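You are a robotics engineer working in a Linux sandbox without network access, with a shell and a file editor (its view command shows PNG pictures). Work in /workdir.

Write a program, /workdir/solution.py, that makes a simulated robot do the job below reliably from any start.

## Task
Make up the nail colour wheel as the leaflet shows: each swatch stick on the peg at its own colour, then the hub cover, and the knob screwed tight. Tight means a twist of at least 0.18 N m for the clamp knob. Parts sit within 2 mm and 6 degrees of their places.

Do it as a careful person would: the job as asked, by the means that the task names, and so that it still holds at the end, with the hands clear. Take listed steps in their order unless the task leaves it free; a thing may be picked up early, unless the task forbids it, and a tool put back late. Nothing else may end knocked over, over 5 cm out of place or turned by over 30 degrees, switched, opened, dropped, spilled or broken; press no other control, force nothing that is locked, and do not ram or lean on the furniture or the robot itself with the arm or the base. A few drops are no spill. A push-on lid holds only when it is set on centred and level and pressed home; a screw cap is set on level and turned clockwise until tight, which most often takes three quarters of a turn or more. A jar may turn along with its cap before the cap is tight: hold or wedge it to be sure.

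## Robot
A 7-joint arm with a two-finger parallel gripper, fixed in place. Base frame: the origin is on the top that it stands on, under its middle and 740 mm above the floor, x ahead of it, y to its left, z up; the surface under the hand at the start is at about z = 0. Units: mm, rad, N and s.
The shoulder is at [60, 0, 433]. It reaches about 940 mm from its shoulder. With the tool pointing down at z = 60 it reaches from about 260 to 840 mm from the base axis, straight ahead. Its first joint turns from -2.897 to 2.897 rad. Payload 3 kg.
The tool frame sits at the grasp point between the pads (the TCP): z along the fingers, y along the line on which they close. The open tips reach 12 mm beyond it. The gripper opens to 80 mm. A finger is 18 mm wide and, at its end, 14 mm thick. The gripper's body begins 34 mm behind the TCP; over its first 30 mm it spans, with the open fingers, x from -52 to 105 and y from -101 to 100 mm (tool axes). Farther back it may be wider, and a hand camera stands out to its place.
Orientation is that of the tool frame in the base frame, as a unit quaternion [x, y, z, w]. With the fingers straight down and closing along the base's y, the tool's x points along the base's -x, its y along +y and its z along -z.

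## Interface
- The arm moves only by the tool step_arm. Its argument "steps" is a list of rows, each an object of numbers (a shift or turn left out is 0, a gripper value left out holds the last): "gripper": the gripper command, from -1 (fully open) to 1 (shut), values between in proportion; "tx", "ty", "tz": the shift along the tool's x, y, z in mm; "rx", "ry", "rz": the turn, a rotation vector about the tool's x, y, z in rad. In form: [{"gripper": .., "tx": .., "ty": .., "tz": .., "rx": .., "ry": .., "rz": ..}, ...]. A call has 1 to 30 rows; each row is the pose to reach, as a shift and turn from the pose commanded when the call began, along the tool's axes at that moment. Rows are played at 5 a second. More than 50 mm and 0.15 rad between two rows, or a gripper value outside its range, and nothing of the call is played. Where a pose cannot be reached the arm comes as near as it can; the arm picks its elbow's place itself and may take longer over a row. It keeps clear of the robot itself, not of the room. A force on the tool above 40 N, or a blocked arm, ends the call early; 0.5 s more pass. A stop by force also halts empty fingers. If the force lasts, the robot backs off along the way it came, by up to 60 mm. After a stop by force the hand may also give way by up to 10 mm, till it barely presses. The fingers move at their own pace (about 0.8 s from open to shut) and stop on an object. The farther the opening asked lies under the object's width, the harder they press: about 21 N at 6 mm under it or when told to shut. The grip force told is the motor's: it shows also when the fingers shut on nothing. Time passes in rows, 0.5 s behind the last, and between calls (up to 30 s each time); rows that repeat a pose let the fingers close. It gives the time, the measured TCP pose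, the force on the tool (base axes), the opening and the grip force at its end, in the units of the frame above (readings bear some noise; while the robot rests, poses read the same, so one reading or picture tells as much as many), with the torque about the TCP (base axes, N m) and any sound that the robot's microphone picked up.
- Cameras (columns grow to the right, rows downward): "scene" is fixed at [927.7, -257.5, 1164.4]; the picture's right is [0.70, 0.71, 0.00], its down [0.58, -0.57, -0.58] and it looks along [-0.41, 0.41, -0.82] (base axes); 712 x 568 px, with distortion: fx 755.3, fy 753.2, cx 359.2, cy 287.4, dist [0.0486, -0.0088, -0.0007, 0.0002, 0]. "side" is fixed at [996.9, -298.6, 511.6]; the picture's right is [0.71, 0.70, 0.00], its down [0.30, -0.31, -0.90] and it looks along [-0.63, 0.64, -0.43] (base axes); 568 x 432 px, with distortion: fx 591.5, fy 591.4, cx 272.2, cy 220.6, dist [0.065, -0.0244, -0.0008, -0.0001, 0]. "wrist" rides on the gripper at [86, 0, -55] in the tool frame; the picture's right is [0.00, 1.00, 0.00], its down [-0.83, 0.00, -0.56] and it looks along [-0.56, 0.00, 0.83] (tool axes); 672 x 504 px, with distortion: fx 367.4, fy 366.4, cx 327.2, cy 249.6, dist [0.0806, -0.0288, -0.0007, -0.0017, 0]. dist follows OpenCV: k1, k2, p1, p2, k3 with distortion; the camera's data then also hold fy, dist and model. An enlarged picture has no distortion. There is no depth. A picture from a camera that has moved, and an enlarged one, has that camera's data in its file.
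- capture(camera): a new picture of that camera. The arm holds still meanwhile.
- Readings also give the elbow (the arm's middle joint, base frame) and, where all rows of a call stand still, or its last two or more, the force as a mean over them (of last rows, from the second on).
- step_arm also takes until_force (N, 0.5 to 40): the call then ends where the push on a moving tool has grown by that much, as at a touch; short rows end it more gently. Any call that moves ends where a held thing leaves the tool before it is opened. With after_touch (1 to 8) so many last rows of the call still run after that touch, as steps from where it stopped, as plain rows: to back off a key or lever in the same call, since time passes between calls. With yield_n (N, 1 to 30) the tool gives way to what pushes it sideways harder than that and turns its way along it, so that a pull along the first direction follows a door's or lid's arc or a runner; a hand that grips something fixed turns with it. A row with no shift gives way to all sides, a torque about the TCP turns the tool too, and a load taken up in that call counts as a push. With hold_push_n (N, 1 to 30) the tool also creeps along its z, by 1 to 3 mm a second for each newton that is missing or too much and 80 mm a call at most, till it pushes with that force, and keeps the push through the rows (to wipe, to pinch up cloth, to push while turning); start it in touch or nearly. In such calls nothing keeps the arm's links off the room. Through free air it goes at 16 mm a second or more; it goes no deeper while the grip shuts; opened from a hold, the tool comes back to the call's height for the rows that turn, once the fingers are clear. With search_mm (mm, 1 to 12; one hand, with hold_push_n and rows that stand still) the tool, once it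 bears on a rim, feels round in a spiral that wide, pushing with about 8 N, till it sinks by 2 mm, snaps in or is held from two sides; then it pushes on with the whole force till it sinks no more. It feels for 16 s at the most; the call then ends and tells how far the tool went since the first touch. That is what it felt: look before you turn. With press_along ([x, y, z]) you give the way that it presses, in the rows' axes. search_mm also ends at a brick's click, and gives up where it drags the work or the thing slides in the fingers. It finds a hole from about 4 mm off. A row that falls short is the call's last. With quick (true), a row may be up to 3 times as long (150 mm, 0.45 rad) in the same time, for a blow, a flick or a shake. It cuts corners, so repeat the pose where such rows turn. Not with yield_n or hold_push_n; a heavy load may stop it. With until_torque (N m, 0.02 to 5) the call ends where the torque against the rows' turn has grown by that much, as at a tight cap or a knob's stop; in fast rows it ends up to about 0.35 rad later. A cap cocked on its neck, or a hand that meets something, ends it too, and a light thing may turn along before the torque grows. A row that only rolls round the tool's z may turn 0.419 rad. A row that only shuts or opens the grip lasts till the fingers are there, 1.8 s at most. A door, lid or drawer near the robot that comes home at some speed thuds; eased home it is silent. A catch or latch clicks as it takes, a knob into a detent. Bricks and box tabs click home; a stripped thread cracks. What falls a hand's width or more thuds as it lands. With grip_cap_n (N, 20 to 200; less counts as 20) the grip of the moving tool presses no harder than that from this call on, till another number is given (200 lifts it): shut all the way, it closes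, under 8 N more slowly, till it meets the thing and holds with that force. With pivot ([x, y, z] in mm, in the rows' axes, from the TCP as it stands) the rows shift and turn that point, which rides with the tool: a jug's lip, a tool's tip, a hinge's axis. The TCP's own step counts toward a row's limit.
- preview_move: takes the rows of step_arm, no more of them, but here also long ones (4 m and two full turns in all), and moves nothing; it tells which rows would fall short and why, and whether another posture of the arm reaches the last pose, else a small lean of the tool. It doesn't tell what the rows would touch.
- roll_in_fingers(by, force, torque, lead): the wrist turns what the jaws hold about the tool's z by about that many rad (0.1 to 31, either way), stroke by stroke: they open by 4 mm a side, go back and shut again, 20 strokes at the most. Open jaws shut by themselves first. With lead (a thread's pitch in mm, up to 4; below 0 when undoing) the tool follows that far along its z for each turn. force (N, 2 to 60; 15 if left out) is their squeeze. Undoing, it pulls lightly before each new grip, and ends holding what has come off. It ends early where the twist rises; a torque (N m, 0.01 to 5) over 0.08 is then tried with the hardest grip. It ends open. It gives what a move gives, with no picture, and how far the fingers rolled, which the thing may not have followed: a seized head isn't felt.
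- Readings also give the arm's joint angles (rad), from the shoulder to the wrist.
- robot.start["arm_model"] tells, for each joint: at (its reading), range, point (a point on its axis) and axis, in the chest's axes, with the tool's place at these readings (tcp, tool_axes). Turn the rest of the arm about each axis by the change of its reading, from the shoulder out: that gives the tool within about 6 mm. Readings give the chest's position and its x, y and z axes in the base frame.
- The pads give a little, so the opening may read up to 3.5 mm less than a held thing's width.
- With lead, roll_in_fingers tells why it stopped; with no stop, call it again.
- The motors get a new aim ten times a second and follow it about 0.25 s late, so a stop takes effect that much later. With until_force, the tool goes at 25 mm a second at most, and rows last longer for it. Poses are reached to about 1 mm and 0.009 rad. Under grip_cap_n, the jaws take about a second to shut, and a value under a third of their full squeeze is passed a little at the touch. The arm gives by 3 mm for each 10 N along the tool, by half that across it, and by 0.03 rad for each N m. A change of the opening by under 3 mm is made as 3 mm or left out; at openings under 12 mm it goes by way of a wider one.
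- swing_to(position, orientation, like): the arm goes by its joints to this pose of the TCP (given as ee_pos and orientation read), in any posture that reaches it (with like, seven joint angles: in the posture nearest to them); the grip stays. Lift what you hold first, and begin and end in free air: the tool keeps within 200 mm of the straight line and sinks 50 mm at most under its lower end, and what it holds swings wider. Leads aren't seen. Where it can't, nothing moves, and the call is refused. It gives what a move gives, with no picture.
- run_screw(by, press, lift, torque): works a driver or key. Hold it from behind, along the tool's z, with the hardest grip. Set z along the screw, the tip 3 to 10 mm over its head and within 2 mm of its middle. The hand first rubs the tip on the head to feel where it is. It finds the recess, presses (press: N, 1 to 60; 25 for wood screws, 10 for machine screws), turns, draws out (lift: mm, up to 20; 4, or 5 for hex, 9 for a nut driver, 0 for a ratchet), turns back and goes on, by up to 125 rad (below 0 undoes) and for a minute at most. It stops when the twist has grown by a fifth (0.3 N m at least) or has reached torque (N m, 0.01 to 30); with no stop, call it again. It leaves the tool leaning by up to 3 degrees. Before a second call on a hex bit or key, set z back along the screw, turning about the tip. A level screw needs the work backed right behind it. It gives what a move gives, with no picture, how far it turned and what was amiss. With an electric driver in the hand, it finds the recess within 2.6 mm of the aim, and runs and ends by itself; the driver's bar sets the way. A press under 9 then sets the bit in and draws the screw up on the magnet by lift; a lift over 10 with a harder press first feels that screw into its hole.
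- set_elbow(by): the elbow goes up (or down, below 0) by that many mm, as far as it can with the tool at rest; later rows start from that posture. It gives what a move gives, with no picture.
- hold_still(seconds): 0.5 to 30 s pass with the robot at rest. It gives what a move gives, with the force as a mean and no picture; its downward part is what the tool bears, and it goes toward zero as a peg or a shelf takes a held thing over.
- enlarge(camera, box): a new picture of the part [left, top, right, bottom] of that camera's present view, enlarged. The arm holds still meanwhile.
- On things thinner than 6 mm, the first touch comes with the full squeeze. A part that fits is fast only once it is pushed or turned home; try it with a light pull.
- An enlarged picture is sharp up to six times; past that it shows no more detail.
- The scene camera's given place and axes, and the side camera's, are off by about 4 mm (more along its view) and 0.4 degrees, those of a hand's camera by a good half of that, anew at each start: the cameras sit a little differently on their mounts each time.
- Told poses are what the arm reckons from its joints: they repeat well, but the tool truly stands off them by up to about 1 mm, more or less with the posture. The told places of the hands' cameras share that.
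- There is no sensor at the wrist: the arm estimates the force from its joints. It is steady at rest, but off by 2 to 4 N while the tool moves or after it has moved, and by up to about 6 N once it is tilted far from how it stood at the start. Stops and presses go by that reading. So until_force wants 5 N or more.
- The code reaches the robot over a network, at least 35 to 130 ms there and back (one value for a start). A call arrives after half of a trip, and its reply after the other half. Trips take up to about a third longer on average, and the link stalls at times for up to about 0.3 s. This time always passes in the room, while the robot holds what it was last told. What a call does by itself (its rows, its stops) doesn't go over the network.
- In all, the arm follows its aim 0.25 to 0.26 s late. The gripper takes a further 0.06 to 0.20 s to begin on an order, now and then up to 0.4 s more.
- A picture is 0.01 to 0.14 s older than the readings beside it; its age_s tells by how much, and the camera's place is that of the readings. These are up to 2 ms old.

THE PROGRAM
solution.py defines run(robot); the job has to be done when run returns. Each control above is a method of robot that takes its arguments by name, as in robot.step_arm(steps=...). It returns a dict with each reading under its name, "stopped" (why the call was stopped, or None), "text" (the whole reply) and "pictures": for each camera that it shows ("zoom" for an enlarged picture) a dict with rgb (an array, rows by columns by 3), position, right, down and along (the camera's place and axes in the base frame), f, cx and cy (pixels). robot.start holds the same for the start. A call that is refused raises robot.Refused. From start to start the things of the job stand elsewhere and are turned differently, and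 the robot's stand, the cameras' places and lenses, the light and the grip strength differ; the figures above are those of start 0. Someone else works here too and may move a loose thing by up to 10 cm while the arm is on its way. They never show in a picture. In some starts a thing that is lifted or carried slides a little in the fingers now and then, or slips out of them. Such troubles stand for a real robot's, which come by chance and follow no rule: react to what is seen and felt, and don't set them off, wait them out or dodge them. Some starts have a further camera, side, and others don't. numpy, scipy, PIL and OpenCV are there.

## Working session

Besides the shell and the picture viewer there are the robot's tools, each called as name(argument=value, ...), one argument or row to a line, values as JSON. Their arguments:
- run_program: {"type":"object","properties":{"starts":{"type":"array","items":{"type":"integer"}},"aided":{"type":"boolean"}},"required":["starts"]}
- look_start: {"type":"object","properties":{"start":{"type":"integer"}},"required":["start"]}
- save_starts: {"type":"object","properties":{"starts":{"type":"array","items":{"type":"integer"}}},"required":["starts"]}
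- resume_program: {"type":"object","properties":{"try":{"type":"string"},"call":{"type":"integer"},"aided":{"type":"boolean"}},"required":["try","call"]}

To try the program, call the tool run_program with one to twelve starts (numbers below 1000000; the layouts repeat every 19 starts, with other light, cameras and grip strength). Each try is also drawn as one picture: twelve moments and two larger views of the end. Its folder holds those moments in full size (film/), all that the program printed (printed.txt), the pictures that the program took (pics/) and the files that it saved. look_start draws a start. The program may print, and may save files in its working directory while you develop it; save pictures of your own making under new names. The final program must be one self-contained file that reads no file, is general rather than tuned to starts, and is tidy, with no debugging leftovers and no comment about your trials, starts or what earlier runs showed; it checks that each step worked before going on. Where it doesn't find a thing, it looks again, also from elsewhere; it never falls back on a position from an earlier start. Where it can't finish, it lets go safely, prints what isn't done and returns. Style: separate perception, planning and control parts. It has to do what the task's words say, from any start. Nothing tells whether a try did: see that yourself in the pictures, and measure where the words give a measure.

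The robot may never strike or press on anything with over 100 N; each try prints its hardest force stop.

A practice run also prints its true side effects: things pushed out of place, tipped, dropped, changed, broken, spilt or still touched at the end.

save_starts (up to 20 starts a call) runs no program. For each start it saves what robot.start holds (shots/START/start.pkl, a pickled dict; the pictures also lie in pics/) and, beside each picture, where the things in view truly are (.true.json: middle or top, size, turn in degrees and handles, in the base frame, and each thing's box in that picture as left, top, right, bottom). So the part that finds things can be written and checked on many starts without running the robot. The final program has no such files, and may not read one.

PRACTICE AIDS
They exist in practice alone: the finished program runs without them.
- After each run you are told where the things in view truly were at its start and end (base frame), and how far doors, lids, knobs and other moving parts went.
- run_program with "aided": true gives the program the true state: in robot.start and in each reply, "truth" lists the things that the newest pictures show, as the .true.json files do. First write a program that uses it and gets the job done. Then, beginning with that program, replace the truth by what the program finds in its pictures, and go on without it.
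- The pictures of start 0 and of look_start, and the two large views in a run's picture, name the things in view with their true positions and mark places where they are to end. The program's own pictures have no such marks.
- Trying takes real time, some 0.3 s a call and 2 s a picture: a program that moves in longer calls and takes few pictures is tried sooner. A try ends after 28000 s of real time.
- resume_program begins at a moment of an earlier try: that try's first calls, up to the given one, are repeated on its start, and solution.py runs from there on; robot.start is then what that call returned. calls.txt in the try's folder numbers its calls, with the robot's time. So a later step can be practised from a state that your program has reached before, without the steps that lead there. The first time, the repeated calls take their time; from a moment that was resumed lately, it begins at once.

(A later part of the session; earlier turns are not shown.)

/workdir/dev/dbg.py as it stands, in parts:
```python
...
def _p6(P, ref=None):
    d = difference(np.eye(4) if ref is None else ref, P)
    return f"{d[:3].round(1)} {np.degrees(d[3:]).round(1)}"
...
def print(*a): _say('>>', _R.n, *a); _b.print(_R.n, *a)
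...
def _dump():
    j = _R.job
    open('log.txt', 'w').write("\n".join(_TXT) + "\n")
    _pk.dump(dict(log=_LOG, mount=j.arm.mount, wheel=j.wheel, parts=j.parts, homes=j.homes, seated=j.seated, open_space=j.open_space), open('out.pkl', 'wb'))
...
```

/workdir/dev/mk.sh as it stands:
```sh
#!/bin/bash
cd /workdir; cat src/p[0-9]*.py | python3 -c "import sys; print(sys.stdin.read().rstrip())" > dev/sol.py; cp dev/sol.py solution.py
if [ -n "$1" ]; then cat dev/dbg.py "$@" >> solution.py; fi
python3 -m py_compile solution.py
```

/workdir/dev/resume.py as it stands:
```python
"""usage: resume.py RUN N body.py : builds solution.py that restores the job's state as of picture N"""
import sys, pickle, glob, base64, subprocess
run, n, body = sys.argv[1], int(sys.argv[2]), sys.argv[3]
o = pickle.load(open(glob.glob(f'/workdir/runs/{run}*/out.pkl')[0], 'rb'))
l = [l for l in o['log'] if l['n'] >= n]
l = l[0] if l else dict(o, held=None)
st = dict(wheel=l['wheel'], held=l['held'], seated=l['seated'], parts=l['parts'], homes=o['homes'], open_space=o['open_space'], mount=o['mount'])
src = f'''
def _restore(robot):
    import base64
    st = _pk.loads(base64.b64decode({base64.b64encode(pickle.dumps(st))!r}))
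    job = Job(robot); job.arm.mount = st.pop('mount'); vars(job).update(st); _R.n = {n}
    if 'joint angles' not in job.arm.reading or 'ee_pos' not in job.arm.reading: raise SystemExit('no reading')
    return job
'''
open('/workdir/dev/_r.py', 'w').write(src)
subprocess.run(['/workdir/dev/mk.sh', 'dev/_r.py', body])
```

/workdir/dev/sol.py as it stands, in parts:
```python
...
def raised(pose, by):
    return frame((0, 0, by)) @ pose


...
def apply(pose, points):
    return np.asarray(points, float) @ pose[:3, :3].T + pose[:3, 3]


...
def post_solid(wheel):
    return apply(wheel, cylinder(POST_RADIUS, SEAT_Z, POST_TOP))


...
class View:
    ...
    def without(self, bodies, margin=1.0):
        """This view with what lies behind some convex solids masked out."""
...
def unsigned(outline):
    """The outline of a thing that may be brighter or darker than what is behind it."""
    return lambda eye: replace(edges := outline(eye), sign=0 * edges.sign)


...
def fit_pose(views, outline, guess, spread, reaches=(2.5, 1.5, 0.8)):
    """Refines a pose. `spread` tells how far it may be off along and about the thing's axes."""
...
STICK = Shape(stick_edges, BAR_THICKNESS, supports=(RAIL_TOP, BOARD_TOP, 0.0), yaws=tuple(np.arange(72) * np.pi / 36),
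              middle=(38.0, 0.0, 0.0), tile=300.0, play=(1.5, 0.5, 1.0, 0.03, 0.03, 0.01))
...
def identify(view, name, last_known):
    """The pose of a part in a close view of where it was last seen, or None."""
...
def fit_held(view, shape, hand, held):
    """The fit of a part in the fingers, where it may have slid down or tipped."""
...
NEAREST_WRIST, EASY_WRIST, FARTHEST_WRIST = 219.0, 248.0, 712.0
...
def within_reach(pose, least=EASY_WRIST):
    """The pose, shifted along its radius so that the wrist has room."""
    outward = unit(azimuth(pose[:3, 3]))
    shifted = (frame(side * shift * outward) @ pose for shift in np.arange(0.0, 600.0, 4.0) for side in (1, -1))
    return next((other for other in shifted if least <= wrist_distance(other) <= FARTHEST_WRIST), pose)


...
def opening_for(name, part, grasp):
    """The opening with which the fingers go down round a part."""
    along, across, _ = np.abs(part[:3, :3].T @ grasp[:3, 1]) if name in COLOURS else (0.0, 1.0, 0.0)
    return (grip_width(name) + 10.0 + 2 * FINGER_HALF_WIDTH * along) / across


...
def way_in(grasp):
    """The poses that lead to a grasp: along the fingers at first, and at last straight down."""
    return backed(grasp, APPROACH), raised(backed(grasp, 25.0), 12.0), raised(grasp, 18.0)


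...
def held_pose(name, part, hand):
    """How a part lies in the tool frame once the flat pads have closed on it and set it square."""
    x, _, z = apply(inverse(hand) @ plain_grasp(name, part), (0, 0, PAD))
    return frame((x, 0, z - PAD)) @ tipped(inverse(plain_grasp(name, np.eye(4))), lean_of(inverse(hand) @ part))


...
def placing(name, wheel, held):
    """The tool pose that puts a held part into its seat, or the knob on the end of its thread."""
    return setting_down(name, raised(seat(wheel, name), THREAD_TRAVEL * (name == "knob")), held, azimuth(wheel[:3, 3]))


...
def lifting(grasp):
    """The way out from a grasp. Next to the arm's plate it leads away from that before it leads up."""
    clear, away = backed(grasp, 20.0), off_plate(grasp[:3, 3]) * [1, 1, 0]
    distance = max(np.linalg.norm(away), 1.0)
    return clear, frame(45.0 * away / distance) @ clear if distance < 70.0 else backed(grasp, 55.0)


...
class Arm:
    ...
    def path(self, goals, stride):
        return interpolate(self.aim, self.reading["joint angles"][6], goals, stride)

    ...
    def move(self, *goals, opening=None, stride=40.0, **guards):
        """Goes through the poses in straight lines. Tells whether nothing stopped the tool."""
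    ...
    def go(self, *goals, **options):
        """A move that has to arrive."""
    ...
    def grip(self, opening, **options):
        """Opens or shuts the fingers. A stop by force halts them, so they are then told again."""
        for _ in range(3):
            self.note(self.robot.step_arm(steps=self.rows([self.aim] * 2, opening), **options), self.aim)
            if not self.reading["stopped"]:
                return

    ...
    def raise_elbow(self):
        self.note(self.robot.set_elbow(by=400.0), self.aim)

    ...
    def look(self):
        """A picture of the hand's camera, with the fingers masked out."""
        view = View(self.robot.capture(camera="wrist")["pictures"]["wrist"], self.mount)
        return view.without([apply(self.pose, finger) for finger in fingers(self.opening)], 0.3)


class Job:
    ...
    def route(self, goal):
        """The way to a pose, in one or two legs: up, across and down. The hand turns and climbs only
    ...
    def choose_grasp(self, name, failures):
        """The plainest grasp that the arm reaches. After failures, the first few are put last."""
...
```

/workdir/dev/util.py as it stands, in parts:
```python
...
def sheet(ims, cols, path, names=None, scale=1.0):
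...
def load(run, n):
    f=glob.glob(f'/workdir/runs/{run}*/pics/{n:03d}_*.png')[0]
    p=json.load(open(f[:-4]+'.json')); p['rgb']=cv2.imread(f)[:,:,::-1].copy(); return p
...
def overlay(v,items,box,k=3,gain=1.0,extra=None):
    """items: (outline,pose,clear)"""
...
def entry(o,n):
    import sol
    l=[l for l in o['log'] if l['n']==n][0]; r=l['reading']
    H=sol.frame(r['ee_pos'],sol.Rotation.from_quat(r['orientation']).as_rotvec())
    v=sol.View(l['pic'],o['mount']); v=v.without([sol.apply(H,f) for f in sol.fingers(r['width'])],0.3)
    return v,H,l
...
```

```bash
cd /workdir && python3 -c "
import pickle
s=pickle.load(open('shots/0/start.pkl','rb'))
print(s['arm_model'])
"; cat > dev/b_tip.py <<'E'
def run(robot):
    job = _restore(robot)
    arm = job.arm
    try:
        name = 'green'
        part = job.parts[name] = identify(arm.look(), name, job.parts)
        grasp = job.choose_grasp(name, 0)
        opening, way = opening_for(name, part, grasp), way_in(grasp)
        arm.go(*way, opening=opening)
        arm.move(grasp, stride=4.0, until_force=8.0)
        arm.grip(0.0)
        held = held_pose(name, part, arm.pose)
        def see(label):
            f = fit_held(arm.look(), STICK, arm.pose, held)
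            print(label, arm.reading['ee_pos'], arm.reading['force'], 'tip', apply(f.pose, (83, 0, 0)).round(0), _p6(f.pose, arm.pose @ held), arm.reading['joint angles'])
        clear, away = lifting(arm.aim)
        arm.go(clear, stride=10.0)
        arm.go(away); see('away')
        goal = within_reach(raised(placing(name, job.wheel, held), 70.0), NEAREST_WRIST)
        for n, leg in enumerate(job.route(goal)):
            if n: arm.raise_elbow(); see('elbow')
            arm.go(*leg); see(f'leg {n}')
    finally: _dump()
E
python3 dev/resume.py 028_start25 116 dev/b_tip.py; grep -n "tipped\|fit_held" runs/02[68]*/log.txt | awk '{gsub(/[\[\]]/," "); if ($8>2.5||$8<-2.5) print}' | cut -c1-150
```

```text
{'at': [1.27461, -0.08098, 0.24679, 2.74593, 0.04468, 0.47246, 1.48213], 'range': [[-2.86234, 2.86234], [-1.72788, 1.72788], [-2.86234, 2.86234], [0.10472, 3.03687], [-2.86234, 2.86234], [-0.57596, 3.12414], [-3.64774, 2.07694]], 'point': [[60.0, 0.0, 0.0], [60.0, 0.0, 0.0], [52.5, -24.5, 315.0], [56.5, 57.7, 321.5], [75.0, 305.8, 17.6], [75.0, 305.8, 17.6], [82.9, 393.7, -89.2]], 'axis': [[0.0, 0.0, 1.0], [-0.9564, 0.2919, 0.0], [-0.0236, -0.0774, 0.9967], [-0.9985, 0.0502, -0.0198], [0.0405, 0.4552, -0.8895], [-0.9959, 0.0899, 0.0007], [-0.0005, 0.0021, -1.0]], 'slides': [False, False, False, False, False, False, False], 'tcp': [82.8, 393.9, -189.2], 'tool_axes': [[-1.0, 0.0014, 0.0005], [0.0014, 1.0, 0.0021], [-0.0005, 0.0021, -1.0]]}
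runs/026_start6/log.txt:48:  164 fit_held  1.3 0.  7.5    0.5 12.1 -0.   q=1.00 end:1.00 hol:1.00 nai:1.00 roo:1.00
runs/026_start6/log.txt:82:  266 fit_held   0.1  0.7 -0.6   -0.   3.1 -0.1  q=0.96 end:1.00 hol:0.86 nai:1.00 roo:1.00 sid:1.00
runs/026_start9/log.txt:48:  128 fit_held   3.   0.1 10.9   -0.  14.1 -0.2  q=0.65 end:0.00 hol:1.00 nai:0.40 roo:1.00
runs/026_start9/log.txt:160:  393 fit_held   0.5 -0.2 -0.4    0.2  2.8 -0.   q=0.81 bor:1.00 bos:0.82 dis:0.66
runs/028_start10/log.txt:153:  390 fit_held   0.4 -0.3 -1.9   -0.5 -5.3 -0.1  q=0.91 ski:0.81 top:1.00
runs/028_start14/log.txt:148:  385 fit_held   0.6  0.5 -0.6    0.2 -3.6  0.   q=1.00 ski:1.00 top:1.00
runs/028_start15/log.txt:15:  51 fit_held  -0.8 -0.3  1.9    0.5 10.3 -0.   q=0.95 end:1.00 hol:1.00 nai:0.75 roo:1.00 sid:1.00
runs/028_start15/log.txt:35:  102 fit_held  -0.8  0.2  2.2   -0.1 10.1  0.1  q=0.98 end:1.00 hol:1.00 nai:0.88 roo:1.00 sid:1.00
runs/028_start15/log.txt:46:  129 fit_held   0.5  0.7 -0.3   0.3 2.6 0.4  q=0.93 end:0.80 hol:0.86 nai:1.00 roo:1.00 sid:1.00
runs/028_start15/log.txt:55:  150 fit_held  -0.6  0.3  0.5    0.4  9.8 -0.   q=0.96 end:1.00 hol:1.00 nai:0.88 roo:1.00 sid:0.92
runs/028_start15/log.txt:66:  174 fit_held  -0.4  0.1  0.4   -0.1  9.7  0.1  q=0.76 end:1.00 hol:0.79 nai:0.88 roo:0.20 sid:0.83
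runs/028_start15/log.txt:68:  176 fit_held  -0.2  0.4  0.4   -0.3 -3.8 -0.3  q=0.80 hol:1.00 nai:0.78 roo:0.20 sid:1.00
runs/028_start15/log.txt:95:  253 fit_held  -1.3  0.1  1.9    0.8 10.1  0.2  q=0.83 end:0.80 hol:0.86 nai:0.78 roo:0.60 sid:1.00
runs/028_start15/log.txt:115:  302 fit_held  -0.5 -0.4  1.1   -0.4 10.1 -0.1  q=0.98 end:1.00 hol:1.00 nai:0.89 roo:1.00 sid:1.00
runs/028_start16/log.txt:155:  394 fit_held  -0.4 -0.9 -0.2   -0.5 -3.4 -0.   q=0.97 ski:1.00 top:0.94
runs/028_start16/log.txt:157:  396 fit_held   1.3  0.3 -1.1   -0.3  3.5  0.   q=0.83 ski:1.00 top:0.67
runs/028_start25/log.txt:26:  76 fit_held   1.1 -0.1 -0.9   -0.3  2.6 -0.2  q=0.98 end:1.00 hol:1.00 nai:0.89 roo:1.00 sid:1.00
runs/028_start25/log.txt:47:  127 fit_held   4.7  0.3 13.     0.2 24.8  0.1  q=0.75 end:1.00 hol:0.64 nai:0.75 roo:0.60 sid:1.00
runs/028_start25/log.txt:82:  228 fit_held   0.4  0.6 -0.4   -0.2  5.5 -0.1  q=0.96 end:1.00 hol:0.86 nai:1.00 roo:1.00 sid:1.00
runs/028_start25/log.txt:93:  255 fit_held  -0.6  0.4 -1.     0.5 12.8 -0.1  q=0.90 end:1.00 hol:1.00 nai:0.67 roo:0.80 sid:1.00
runs/028_start25/log.txt:95:  257 fit_held   1.2  0.1 -0.7   -0.1 -9.8 -0.   q=0.92 hol:0.93 nai:0.89 roo:1.00 sid:0.90
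runs/028_start25/log.txt:137:  359 fit_held  -0.7 -0.5  0.2   -0.4  3.2 -0.   q=0.98 end:1.00 hol:0.93 nai:1.00 roo:1.00 sid:1.00
runs/028_start5/log.txt:52:  153 fit_held  -1.3  0.6  0.5    0.2 13.   0.1  q=0.95 end:1.00 hol:1.00 nai:0.88 roo:0.80 sid:1.00
runs/028_start5/log.txt:54:  155 fit_held   1.2 -0.1 -1.1    -0.2 -10.8  -0.1  q=0.97 hol:1.00 nai:1.00 roo:1.00 sid:0.90
runs/028_start5/log.txt:149:  385 fit_held   0.9 -0.8 -4.5   -0.4 -5.4 -0.   q=0.86 ski:1.00 top:0.72
```

resume_program(
  try="028_start25",
  call=115,
  aided=true,
)

```text
start 25: the program ran to its end; ended at 227 s after 15 calls; force stops 0; side effects: swatch green is still touched; picture: runs/030_start25/film.png
truly, at the start (base frame, mm): colour wheel base middle [415.0, 280.0, 30.0], turned 11.0 degrees; swatch stick middle [190.0, 207.0, 34.0], turned 170.0 degrees; swatch stick middle [661.0, 312.0, 34.0], turned -12.0 degrees; swatch stick middle [210.0, 319.0, 34.0], turned 170.0 degrees; swatch stick middle [184.0, 170.0, 34.0], turned 170.0 degrees; swatch stick middle [677.0, 387.0, 34.0], turned -12.0 degrees; swatch stick middle [644.0, 238.0, 34.0], turned -12.0 degrees; swatch stick middle [203.0, 282.0, 34.0], turned 170.0 degrees; swatch stick middle [636.0, 201.0, 34.0], turned -12.0 degrees; swatch stick middle [216.0, 357.0, 34.0], turned 170.0 degrees; swatch stick middle [669.0, 349.0, 34.0], turned -12.0 degrees; swatch stick middle [197.0, 244.0, 34.0], turned 170.0 degrees; swatch stick middle [653.0, 275.0, 34.0], turned -12.0 degrees; hub cover middle [87.0, 283.0, 31.0], turned 170.0 degrees; clamp knob middle [765.0, 250.0, 31.0], turned 168.0 degrees
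truly, at the end (base frame, mm): colour wheel base middle [415.0, 280.0, 30.0], turned 11.0 degrees; swatch stick middle [401.0, 348.0, 24.0], turned 101.0 degrees; swatch stick middle [438.0, 346.0, 24.0], turned 71.0 degrees; swatch stick middle [468.0, 326.0, 24.0], turned 41.0 degrees; swatch stick middle [484.0, 294.0, 95.0], turned 11.0 degrees; swatch stick middle [677.0, 387.0, 34.0], turned -12.0 degrees; swatch stick middle [644.0, 238.0, 34.0], turned -12.0 degrees; swatch stick middle [203.0, 282.0, 34.0], turned 170.0 degrees; swatch stick middle [636.0, 201.0, 34.0], turned -12.0 degrees; swatch stick middle [216.0, 357.0, 34.0], turned 170.0 degrees; swatch stick middle [669.0, 349.0, 34.0], turned -12.0 degrees; swatch stick middle [197.0, 244.0, 34.0], turned 170.0 degrees; swatch stick middle [653.0, 275.0, 34.0], turned -12.0 degrees; hub cover middle [87.0, 283.0, 31.0], turned 170.0 degrees; clamp knob middle [765.0, 250.0, 31.0], turned 168.0 degrees; colour wheel parts board middle [708.0, 282.0, 16.0], turned -12.0 degrees
124 away [250.2, 166.3, 58.7] [-0.2, -1.2, 0.1] tip [191. 178.  55.] [ 0.4 -0.2  0. ] [ 0.1  0.1 -0.5] [0.195, 0.546, 0.239, 2.894, -0.319, -0.072, -2.232]
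126 leg 0 [419.2, 278.2, 100.2] [1.8, -0.5, 1.3] tip [364. 289.  81.] [ 0.2  0.1 -0. ] [-0.2 -0.  -0.3] [0.419, 0.506, 0.159, 2.468, -0.44, 0.19, -1.969]
128 elbow [419.1, 277.9, 100.3] [1.7, -0.4, 1.4] tip [364. 289.  81.] [-0.  -0.1  0. ] [-0.3  0.  -0.3] [0.417, 0.504, 0.161, 2.468, -0.44, 0.19, -1.969]
131 leg 1 [469.3, 291.3, 99.9] [0.8, 0.0, 0.5] tip [528. 303.  97.] [-0.1  0.4  0.6] [ 0.1  0.1 -0.2] [0.941, 0.609, -0.169, 2.41, 0.572, -0.103, 0.047]
```

```bash
cd /workdir && cat > dev/t_tip.py <<'E'
import sys,pickle,glob; sys.path.insert(0,'dev')
from sol import *; from util import *
ims=[];names=[]
for run,n,name in [('028_start15',51,'red'),('028_start15',53,'red'),('028_start5',153,'teal'),('028_start5',155,'teal'),('028_start25',127,'green'),('028_start25',255,'purple')]:
    o=pickle.load(open(f'runs/{run}/out.pkl','rb'))
    v,H,l=entry(o,n); v=v.without([post_solid(l['wheel'])])
    f=fit_held(v,STICK,H,l['held']); ol=unsigned(stick_edges)
    st=fit_pose([v],ol,H@l['held'],STICK.play,(1.5,1.0,0.6))
    print(run,n,p6(f.pose,H@l['held']),round(f.evidence,1),round(st.evidence,1),f.quality,st.quality, apply(f.pose,(38.6,0,-1)).round(1), [ (t['middle'],t.get('size')) for t in l['truth'] if t.get('middle',[0,0,0])[2]>40 and 'stick' in t['name']])
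    ims+= [overlay(v,[(ol,f.pose,None)],(250,150,410,480),2), overlay(v,[(ol,st.pose,None)],(250,150,410,480),2)]; names+=[f'{n} best',f'{n} stay']
sheet(ims,6,'/tmp/a.png',names,0.8)
E
python3 dev/t_tip.py; sed -n '/^class Fit/,/^def edge_maps/p' src/p1_see.py; sed -n '/^def cover_edges/,/^class Fit/p' src/p1_see.py
```

```text
028_start15 51 [-0.83 -0.29  1.87] [ 0.48 10.33 -0.02] 7.9 6.4 0.9502195167418128 0.9515928444423354 [404.9 330.6  90. ] []
028_start15 53 [-0.03 -0.1   0.39] [-0.29 -0.61 -0.16] 5.8 5.8 0.7252523247887125 0.7252523247887125 [405.  331.8  47. ] []
028_start5 153 [-1.33  0.59  0.5 ] [ 0.23 13.04  0.05] 8.9 6.0 0.9458351189018495 0.7010334851044432 [146.7 489.5  87. ] []
028_start5 155 [ 1.24 -0.05 -1.14] [ -0.24 -10.76  -0.1 ] 8.4 5.7 0.9739515908373202 0.6922077787473628 [143.4 489.2  52. ] []
028_start25 127 [ 4.72  0.27 13.  ] [ 0.23 24.76  0.09] 5.9 4.2 0.751160237471025 0.8221850247780409 [485.  295.   91.9] []
028_start25 255 [-0.55  0.41 -0.96] [ 0.52 12.8  -0.09] 9.0 5.5 0.9014018290941292 0.8197285295929996 [393.6 215.3  85.4] []
class Fit:
    """A fitted pose. Of its edges, the share `in_sight` could be looked for; of those, the pictures
    bear out the share `quality` in all, and `support` by feature. `evidence` grows with the number
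    and the contrast of the edges borne out."""
    pose: np.ndarray
    quality: float = 0.0
    in_sight: float = 0.0
    evidence: float = 0.0
    support: dict = field(default_factory=dict)

    @property
    def rating(self):
        return self.quality * min(1.0, self.in_sight / 0.8)

    def bears_out(self, **least):
        return all(self.support.get(feature, 0.0) >= share for feature, share in least.items())


def judge(views, outline, pose):
    """How well some views bear a pose out."""
    features, strength, total = [], [], 0
    for view in views:
        matches = match_edges(view, outline, pose, 1.2)
        good = matches.found & (np.abs(matches.errors(pose)) < np.maximum(0.45, 0.9 / matches.scale))
        features.append(matches.edges.feature)
        strength.append(good * matches.strength)
        total += len(outline(apply(inverse(pose), view.eye)).point)
    features, strength = np.concatenate(features), np.concatenate(strength)
    if len(features) < 8:
        return Fit(pose)
    names, counts = np.unique(features, return_counts=True)
    shares = [float(np.mean(strength[features == name] > 0)) for name in names]
    clarity = [np.mean((strength / (strength + 0.08))[features == name]) for name in names]
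    return Fit(pose, float(np.average(shares, weights=counts ** 0.5)), len(features) / total,
               float(clarity @ counts ** 0.5), dict(zip(map(str, names), shares)))


def fit_pose(views, outline, guess, spread, reaches=(2.5, 1.5, 0.8)):
    """Refines a pose. `spread` tells how far it may be off along and about the thing's axes."""
    spread = np.array(spread, float)
    free = np.flatnonzero(spread)

    def moved(values):
        change = np.zeros(6)
        change[free] = values * spread[free]
        return guess @ frame(change[:3], change[3:])

    def errors(values):
        pose = moved(values)
        return np.concatenate([matches.errors(pose) for matches in matched])

    values = np.zeros(len(free))
    for reach in reaches:
        matched = [match_edges(view, outline, moved(values), reach) for view in views]
        found = np.concatenate([matches.found for matches in matched])
        if found.sum() < 8:
            return Fit(guess)
        noise = np.maximum(0.2 * reach, 0.3 / np.concatenate([matches.scale for matches in matched]))
        for _ in range(5):
            error = errors(values)
            slopes = np.column_stack([errors(values + 1e-3 * step) - error for step in np.eye(len(free))]) / 1e-3
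            weight = found / (noise ** 2 + error ** 2) / 3
            values = values - np.linalg.solve(slopes.T @ (weight[:, None] * slopes) + np.eye(len(free)),
                                              slopes.T @ (weight * error) + values)
    return judge(views, outline, moved(values))


def best_nearby(view, outline, guess, changes, blur):
    """Of the poses `guess @ change`, the one whose edges meet the most edges in the picture."""
    edges, _, normal = edges_in_view(view, outline, guess)
    if len(normal) < 8:
        return guess
    sigma = max(blur * view.pixels_per_mm(guess[:3, 3]), 1.0)
    smooth = cv2.GaussianBlur(np.log(view.image + 25), (0, 0), sigma)
    poses = guess @ np.array(changes)
    pixels = view.project(edges.point @ poses[:, :3, :3].transpose(0, 2, 1) + poses[:, None, :3, 3])
    slope = view.sample(pixels + sigma * normal, smooth) - view.sample(pixels - sigma * normal, smooth)
    strength = edge_strength(slope, edges.sign) * (view.sample(pixels, view.clear) > 0)
    weight = np.array([np.sum(edges.feature == name) for name in edges.feature]) ** -0.5
    return poses[np.argmax((strength / (strength + 0.25)) @ weight)]


def edge_maps(view, middle, half, height, step, directions):
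def cover_edges(eye):
    disc_z = -BOSS_HEIGHT - BEVEL
    return Edges.join([circle_edges("disc", eye, COVER_RADIUS - BEVEL, disc_z, 0, 60, (-1, -0.03)),
                       circle_edges("disc", eye, COVER_RADIUS - BEVEL, disc_z, 1, 60, (0.1, 1)),
                       circle_edges("boss", eye, BOSS_RADIUS - BEVEL, -BEVEL, 1, 36, (0.1, 1)),
                       circle_edges("bore", eye, BORE_RADIUS, 0.0, -1, 20)])


def knob_edges(eye):
    skirt = circle_edges("skirt", eye, KNOB_RADIUS, -KNOB_GRIP_HEIGHT, 0, 48, (0.15, 1))
    collar = circle_edges("skirt", eye, COLLAR_RADIUS, -KNOB_HEIGHT, 0, 28, (0.15, 1))
    return Edges.join([circle_edges("top", eye, KNOB_RADIUS, 0.0, -1, 48, (-1, 0.0)),
                       skirt[sight_radius(eye, skirt.point, -KNOB_HEIGHT) > COLLAR_RADIUS],
                       collar[sight_radius(eye, collar.point, -KNOB_GRIP_HEIGHT) > KNOB_RADIUS]])


@dataclass
class Matches:
    """Where a view shows the edges of a thing."""
    view: View
    edges: Edges
    pixel: np.ndarray
    normal: np.ndarray
    scale: np.ndarray
    strength: np.ndarray

    @property
    def found(self):
        return self.strength > 0.018

    def errors(self, pose):
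        """How far, in mm, the thing's edges at this pose lie from the ones seen. The nail's
        outline counts for less, since its sheen blurs it."""
        offset = self.view.project(apply(pose, self.edges.point)) - self.pixel
        return np.sum(offset * self.normal, 1) / self.scale * np.where(self.edges.feature == "nail", 0.6, 1.0)


def edges_in_view(view, outline, pose):
    """A thing's edges that are in sight, with their pixels and outward normals in the picture."""
    edges = outline(apply(inverse(pose), view.eye))
    edges = edges[view.shows(apply(pose, edges.point))] if len(edges.point) else edges
    pixel = view.project(apply(pose, edges.point))
    along = view.project(apply(pose, edges.point + 0.2 * edges.tangent)) - pixel
    across = view.project(apply(pose, edges.point + 0.2 * edges.outward)) - pixel
    normal = along[:, ::-1] * [-1, 1] / (np.linalg.norm(along, axis=1)[:, None] + 1e-9)
    return edges, pixel, normal * np.where(np.sum(normal * across, 1) < 0, -1, 1)[:, None]


def edge_strength(slope, sign):
    """The strength of an edge from the outward slopes of the three colours."""
    rise = slope @ np.array([0.25, 0.3, 0.45], np.float32)
    return np.linalg.norm(slope, axis=-1) * (sign * rise <= 0)


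def match_edges(view, outline, pose, reach):
    """Looks for each edge up to `reach` mm to either side of where the pose puts it."""
    edges, pixel, normal = edges_in_view(view, outline, pose)
    scale = view.pixels_per_mm(apply(pose, edges.point))
    if len(pixel) == 0:
        return Matches(view, edges, pixel, normal, scale, np.zeros(0))
    span = max(reach * float(np.median(scale)), 2.0)
    steps = np.arange(-np.ceil(span) - 2, np.ceil(span) + 2.1, 0.5)
    line = pixel[:, None] + steps[:, None] * normal[:, None]
    along = normal[:, None, ::-1] * [-1, 1]
    profile = np.mean([view.sample(line + shift * along) for shift in (-1.5, -0.5, 0.5, 1.5)], axis=0)
    slope = 2 * gaussian_filter1d(profile, 1.6, axis=1, order=1) / (profile.mean(1, keepdims=True) + 25)
    strength = edge_strength(slope, edges.sign[:, None])
    before, at, after = strength[:, :-2], strength[:, 1:-1], strength[:, 2:]
    peak = (at >= before) & (at > after) & (np.abs(steps[1:-1]) <= span)
    rating = peak * at * np.exp(-(steps[1:-1] / span) ** 2)
    best = np.arange(len(pixel)), rating.argmax(1)
    curve = np.minimum(before[best] - 2 * at[best] + after[best], -1e-6)
    offset = steps[1:-1][best[1]] + np.clip(0.25 * (before[best] - after[best]) / curve, -0.25, 0.25)
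    return Matches(view, edges, pixel + offset[:, None] * normal, normal, scale, peak[best] * at[best])


@dataclass
class Fit:
```

View /tmp/a.png

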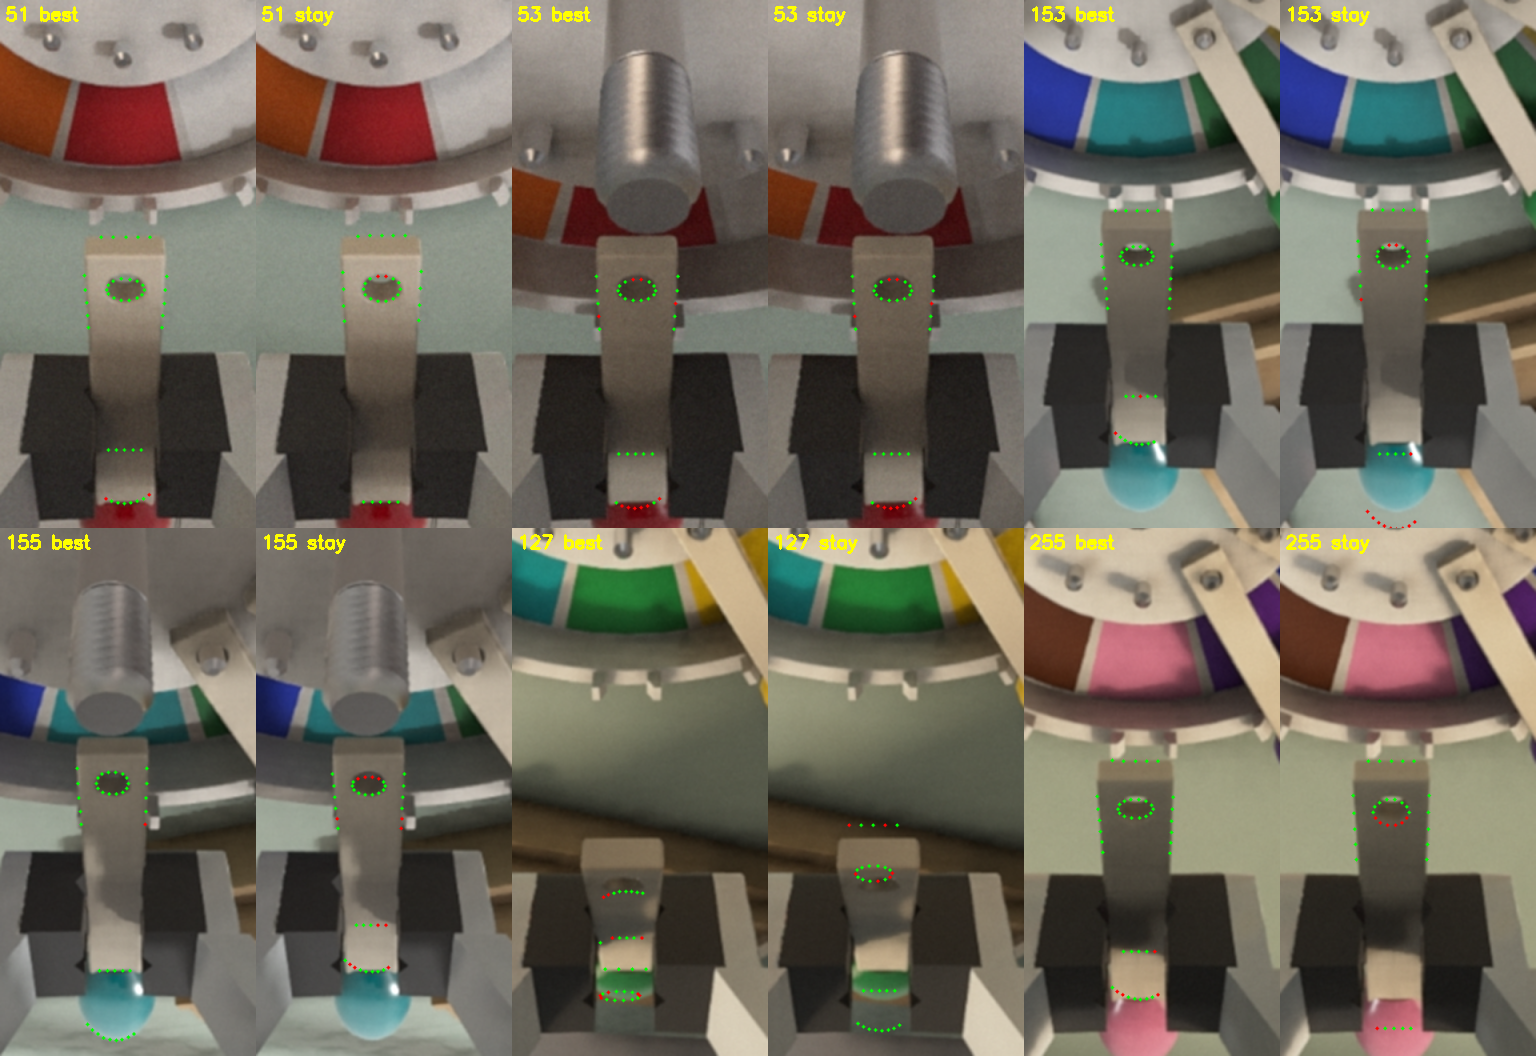

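```bash
cd /workdir && cat > dev/b_tip.py <<'E'
def run(robot):
    job = _restore(robot)
    arm = job.arm
    try:
        v = arm.look()
        f = fit_held(v, STICK, arm.pose, job.held)
        print(arm.reading['ee_pos'], arm.reading['force'], 'tip', apply(f.pose, (83, 0, 0)).round(0), _p6(f.pose, arm.pose @ job.held), f.quality)
    finally: _dump()
E
python3 dev/resume.py 028_start25 127 dev/b_tip.py
```

```text
(no output)
```

resume_program(
  try="028_start25",
  call=122,
  aided=true,
)

```text
start 25: the program ran to its end; ended at 215 s after 1 calls; force stops 0; side effects: swatch green is still touched; picture: runs/031_start25/film.png
truly, at the start (base frame, mm): colour wheel base middle [415.0, 280.0, 30.0], turned 11.0 degrees; swatch stick middle [190.0, 207.0, 34.0], turned 170.0 degrees; swatch stick middle [661.0, 312.0, 34.0], turned -12.0 degrees; swatch stick middle [210.0, 319.0, 34.0], turned 170.0 degrees; swatch stick middle [184.0, 170.0, 34.0], turned 170.0 degrees; swatch stick middle [677.0, 387.0, 34.0], turned -12.0 degrees; swatch stick middle [644.0, 238.0, 34.0], turned -12.0 degrees; swatch stick middle [203.0, 282.0, 34.0], turned 170.0 degrees; swatch stick middle [636.0, 201.0, 34.0], turned -12.0 degrees; swatch stick middle [216.0, 357.0, 34.0], turned 170.0 degrees; swatch stick middle [669.0, 349.0, 34.0], turned -12.0 degrees; swatch stick middle [197.0, 244.0, 34.0], turned 170.0 degrees; swatch stick middle [653.0, 275.0, 34.0], turned -12.0 degrees; hub cover middle [87.0, 283.0, 31.0], turned 170.0 degrees; clamp knob middle [765.0, 250.0, 31.0], turned 168.0 degrees
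truly, at the end (base frame, mm): colour wheel base middle [415.0, 280.0, 30.0], turned 11.0 degrees; swatch stick middle [401.0, 348.0, 24.0], turned 101.0 degrees; swatch stick middle [438.0, 346.0, 24.0], turned 71.0 degrees; swatch stick middle [468.0, 326.0, 24.0], turned 41.0 degrees; swatch stick middle [234.0, 169.0, 54.0], turned 170.0 degrees; swatch stick middle [677.0, 387.0, 34.0], turned -12.0 degrees; swatch stick middle [644.0, 238.0, 34.0], turned -12.0 degrees; swatch stick middle [203.0, 282.0, 34.0], turned 170.0 degrees; swatch stick middle [636.0, 201.0, 34.0], turned -12.0 degrees; swatch stick middle [216.0, 357.0, 34.0], turned 170.0 degrees; swatch stick middle [669.0, 349.0, 34.0], turned -12.0 degrees; swatch stick middle [197.0, 244.0, 34.0], turned 170.0 degrees; swatch stick middle [653.0, 275.0, 34.0], turned -12.0 degrees; hub cover middle [87.0, 283.0, 31.0], turned 170.0 degrees; clamp knob middle [765.0, 250.0, 31.0], turned 168.0 degrees; colour wheel parts board middle [148.0, 272.0, 16.0], turned -10.0 degrees
128 [250.3, 166.2, 58.5] [0.0, 0.4, 0.5] tip [191. 177.  55.] [ 0.7 -0.1  0.3] [ 0.1  0.1 -0.2] 0.9352960901678528
```

resume_program(
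  try="028_start25",
  call=124,
  aided=true,
)

```text
start 25: the program ran to its end; ended at 218 s after 1 calls; force stops 0; side effects: swatch green is still touched; picture: runs/032_start25/film.png
truly, at the start (base frame, mm): colour wheel base middle [415.0, 280.0, 30.0], turned 11.0 degrees; swatch stick middle [190.0, 207.0, 34.0], turned 170.0 degrees; swatch stick middle [661.0, 312.0, 34.0], turned -12.0 degrees; swatch stick middle [210.0, 319.0, 34.0], turned 170.0 degrees; swatch stick middle [184.0, 170.0, 34.0], turned 170.0 degrees; swatch stick middle [677.0, 387.0, 34.0], turned -12.0 degrees; swatch stick middle [644.0, 238.0, 34.0], turned -12.0 degrees; swatch stick middle [203.0, 282.0, 34.0], turned 170.0 degrees; swatch stick middle [636.0, 201.0, 34.0], turned -12.0 degrees; swatch stick middle [216.0, 357.0, 34.0], turned 170.0 degrees; swatch stick middle [669.0, 349.0, 34.0], turned -12.0 degrees; swatch stick middle [197.0, 244.0, 34.0], turned 170.0 degrees; swatch stick middle [653.0, 275.0, 34.0], turned -12.0 degrees; hub cover middle [87.0, 283.0, 31.0], turned 170.0 degrees; clamp knob middle [765.0, 250.0, 31.0], turned 168.0 degrees
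truly, at the end (base frame, mm): colour wheel base middle [415.0, 280.0, 30.0], turned 11.0 degrees; swatch stick middle [401.0, 348.0, 24.0], turned 101.0 degrees; swatch stick middle [438.0, 346.0, 24.0], turned 71.0 degrees; swatch stick middle [468.0, 326.0, 24.0], turned 41.0 degrees; swatch stick middle [404.0, 281.0, 91.0], turned 170.0 degrees; swatch stick middle [677.0, 387.0, 34.0], turned -12.0 degrees; swatch stick middle [644.0, 238.0, 34.0], turned -12.0 degrees; swatch stick middle [203.0, 282.0, 34.0], turned 170.0 degrees; swatch stick middle [636.0, 201.0, 34.0], turned -12.0 degrees; swatch stick middle [216.0, 357.0, 34.0], turned 170.0 degrees; swatch stick middle [669.0, 349.0, 34.0], turned -12.0 degrees; swatch stick middle [197.0, 244.0, 34.0], turned 170.0 degrees; swatch stick middle [653.0, 275.0, 34.0], turned -12.0 degrees; hub cover middle [87.0, 283.0, 31.0], turned 170.0 degrees; clamp knob middle [765.0, 250.0, 31.0], turned 168.0 degrees; colour wheel parts board middle [148.0, 272.0, 16.0], turned -10.0 degrees
128 [418.8, 278.3, 99.6] [0.6, 0.1, 0.4] tip [363. 289.  81.] [ 0.4 -0.2  0.2] [-0.2 -0.1 -0.2] 0.9761667409263889
```

```bash
cd /workdir && python3 -c "
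import pickle
o=pickle.load(open('runs/028_start25/out.pkl','rb'))
for l in o['log']:
    if l['n'] in (127,255,257): print(l['n'], l['reading']['ee_pos']); [print('  ',t) for t in l['truth'] if 'stick' in str(t) and (t.get('middle') or t.get('top'))[2]>40]; print(l['truth'][:2])
"; sed -n '/^def unsigned/,/^def /p;/^def only/,/^def /p' src/p1_see.py
```

```text
127 [469.6, 291.8, 100.0]
def unsigned(outline):
    """The outline of a thing that may be brighter or darker than what is behind it."""
    return lambda eye: replace(edges := outline(eye), sign=0 * edges.sign)


def only(outline, *features):
def only(outline, *features):
    return lambda eye: (edges := outline(eye))[np.isin(edges.feature, features)]


def cover_edges(eye):Traceback (most recent call last):
  File "<string>", line 5, in <module>
    if l['n'] in (127,255,257): print(l['n'], l['reading']['ee_pos']); [print('  ',t) for t in l['truth'] if 'stick' in str(t) and (t.get('middle') or t.get('top'))[2]>40]; print(l['truth'][:2])
                                                                                                                                   ~~~~~~~~~~~~~~~~~~~~~~~~~~~~~~~~~^^^
TypeError: 'NoneType' object is not subscriptable
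```

```bash
cd /workdir && python3 -c "
import pickle
o=pickle.load(open('runs/028_start25/out.pkl','rb'))
for l in o['log']:
    if l['n'] in (127,255): print(l['n'], l['reading']['ee_pos']); [print('  ',t) for t in l['truth'][:6]]
"
```

```text
127 [469.6, 291.8, 100.0]
   {'name': 'colour wheel base', 'centre': [415.0, 280.0, 30.0], 'size': [166.0, 166.0, 60.0], 'yaw': 11.0, 'tilt': 0, 'foot_top_z': [0.0, 60.0]}
   {'name': 'swatch stick', 'centre': [401.0, 348.0, 24.0], 'size': [89.0, 18.0, 7.0], 'yaw': 101.0, 'tilt': 0, 'foot_top_z': [21.0, 28.0]}
   {'name': 'swatch stick', 'centre': [438.0, 346.0, 24.0], 'size': [89.0, 18.0, 7.0], 'yaw': 71.0, 'tilt': 0, 'foot_top_z': [21.0, 28.0]}
   {'name': 'swatch stick', 'centre': [468.0, 326.0, 24.0], 'size': [89.0, 18.0, 7.0], 'yaw': 41.0, 'tilt': 0, 'foot_top_z': [21.0, 28.0]}
   {'name': 'swatch stick', 'centre': [485.0, 295.0, 92.0], 'size': [89.0, 18.0, 7.0], 'yaw': 11.0, 'tilt': 5, 'foot_top_z': [85.0, 99.0]}
   {'name': 'swatch stick', 'centre': [677.0, 387.0, 34.0], 'size': [89.0, 18.0, 7.0], 'yaw': -12.0, 'tilt': 0, 'foot_top_z': [31.0, 38.0]}
255 [396.0, 223.1, 99.3]
   {'name': 'colour wheel base', 'centre': [415.0, 278.0, 30.0], 'size': [166.0, 166.0, 60.0], 'yaw': 11.0, 'tilt': 0, 'foot_top_z': [0.0, 60.0]}
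   {'name': 'swatch stick', 'centre': [401.0, 346.0, 24.0], 'size': [89.0, 18.0, 7.0], 'yaw': 101.0, 'tilt': 0, 'foot_top_z': [21.0, 28.0]}
   {'name': 'swatch stick', 'centre': [437.0, 344.0, 24.0], 'size': [89.0, 18.0, 7.0], 'yaw': 71.0, 'tilt': 0, 'foot_top_z': [21.0, 28.0]}
   {'name': 'swatch stick', 'centre': [467.0, 324.0, 24.0], 'size': [89.0, 18.0, 7.0], 'yaw': 41.0, 'tilt': 0, 'foot_top_z': [21.0, 28.0]}
   {'name': 'swatch stick', 'centre': [483.0, 292.0, 24.0], 'size': [89.0, 18.0, 7.0], 'yaw': 11.0, 'tilt': 0, 'foot_top_z': [21.0, 28.0]}
   {'name': 'swatch stick', 'centre': [481.0, 256.0, 24.0], 'size': [89.0, 18.0, 7.0], 'yaw': -19.0, 'tilt': 0, 'foot_top_z': [21.0, 28.0]}
```

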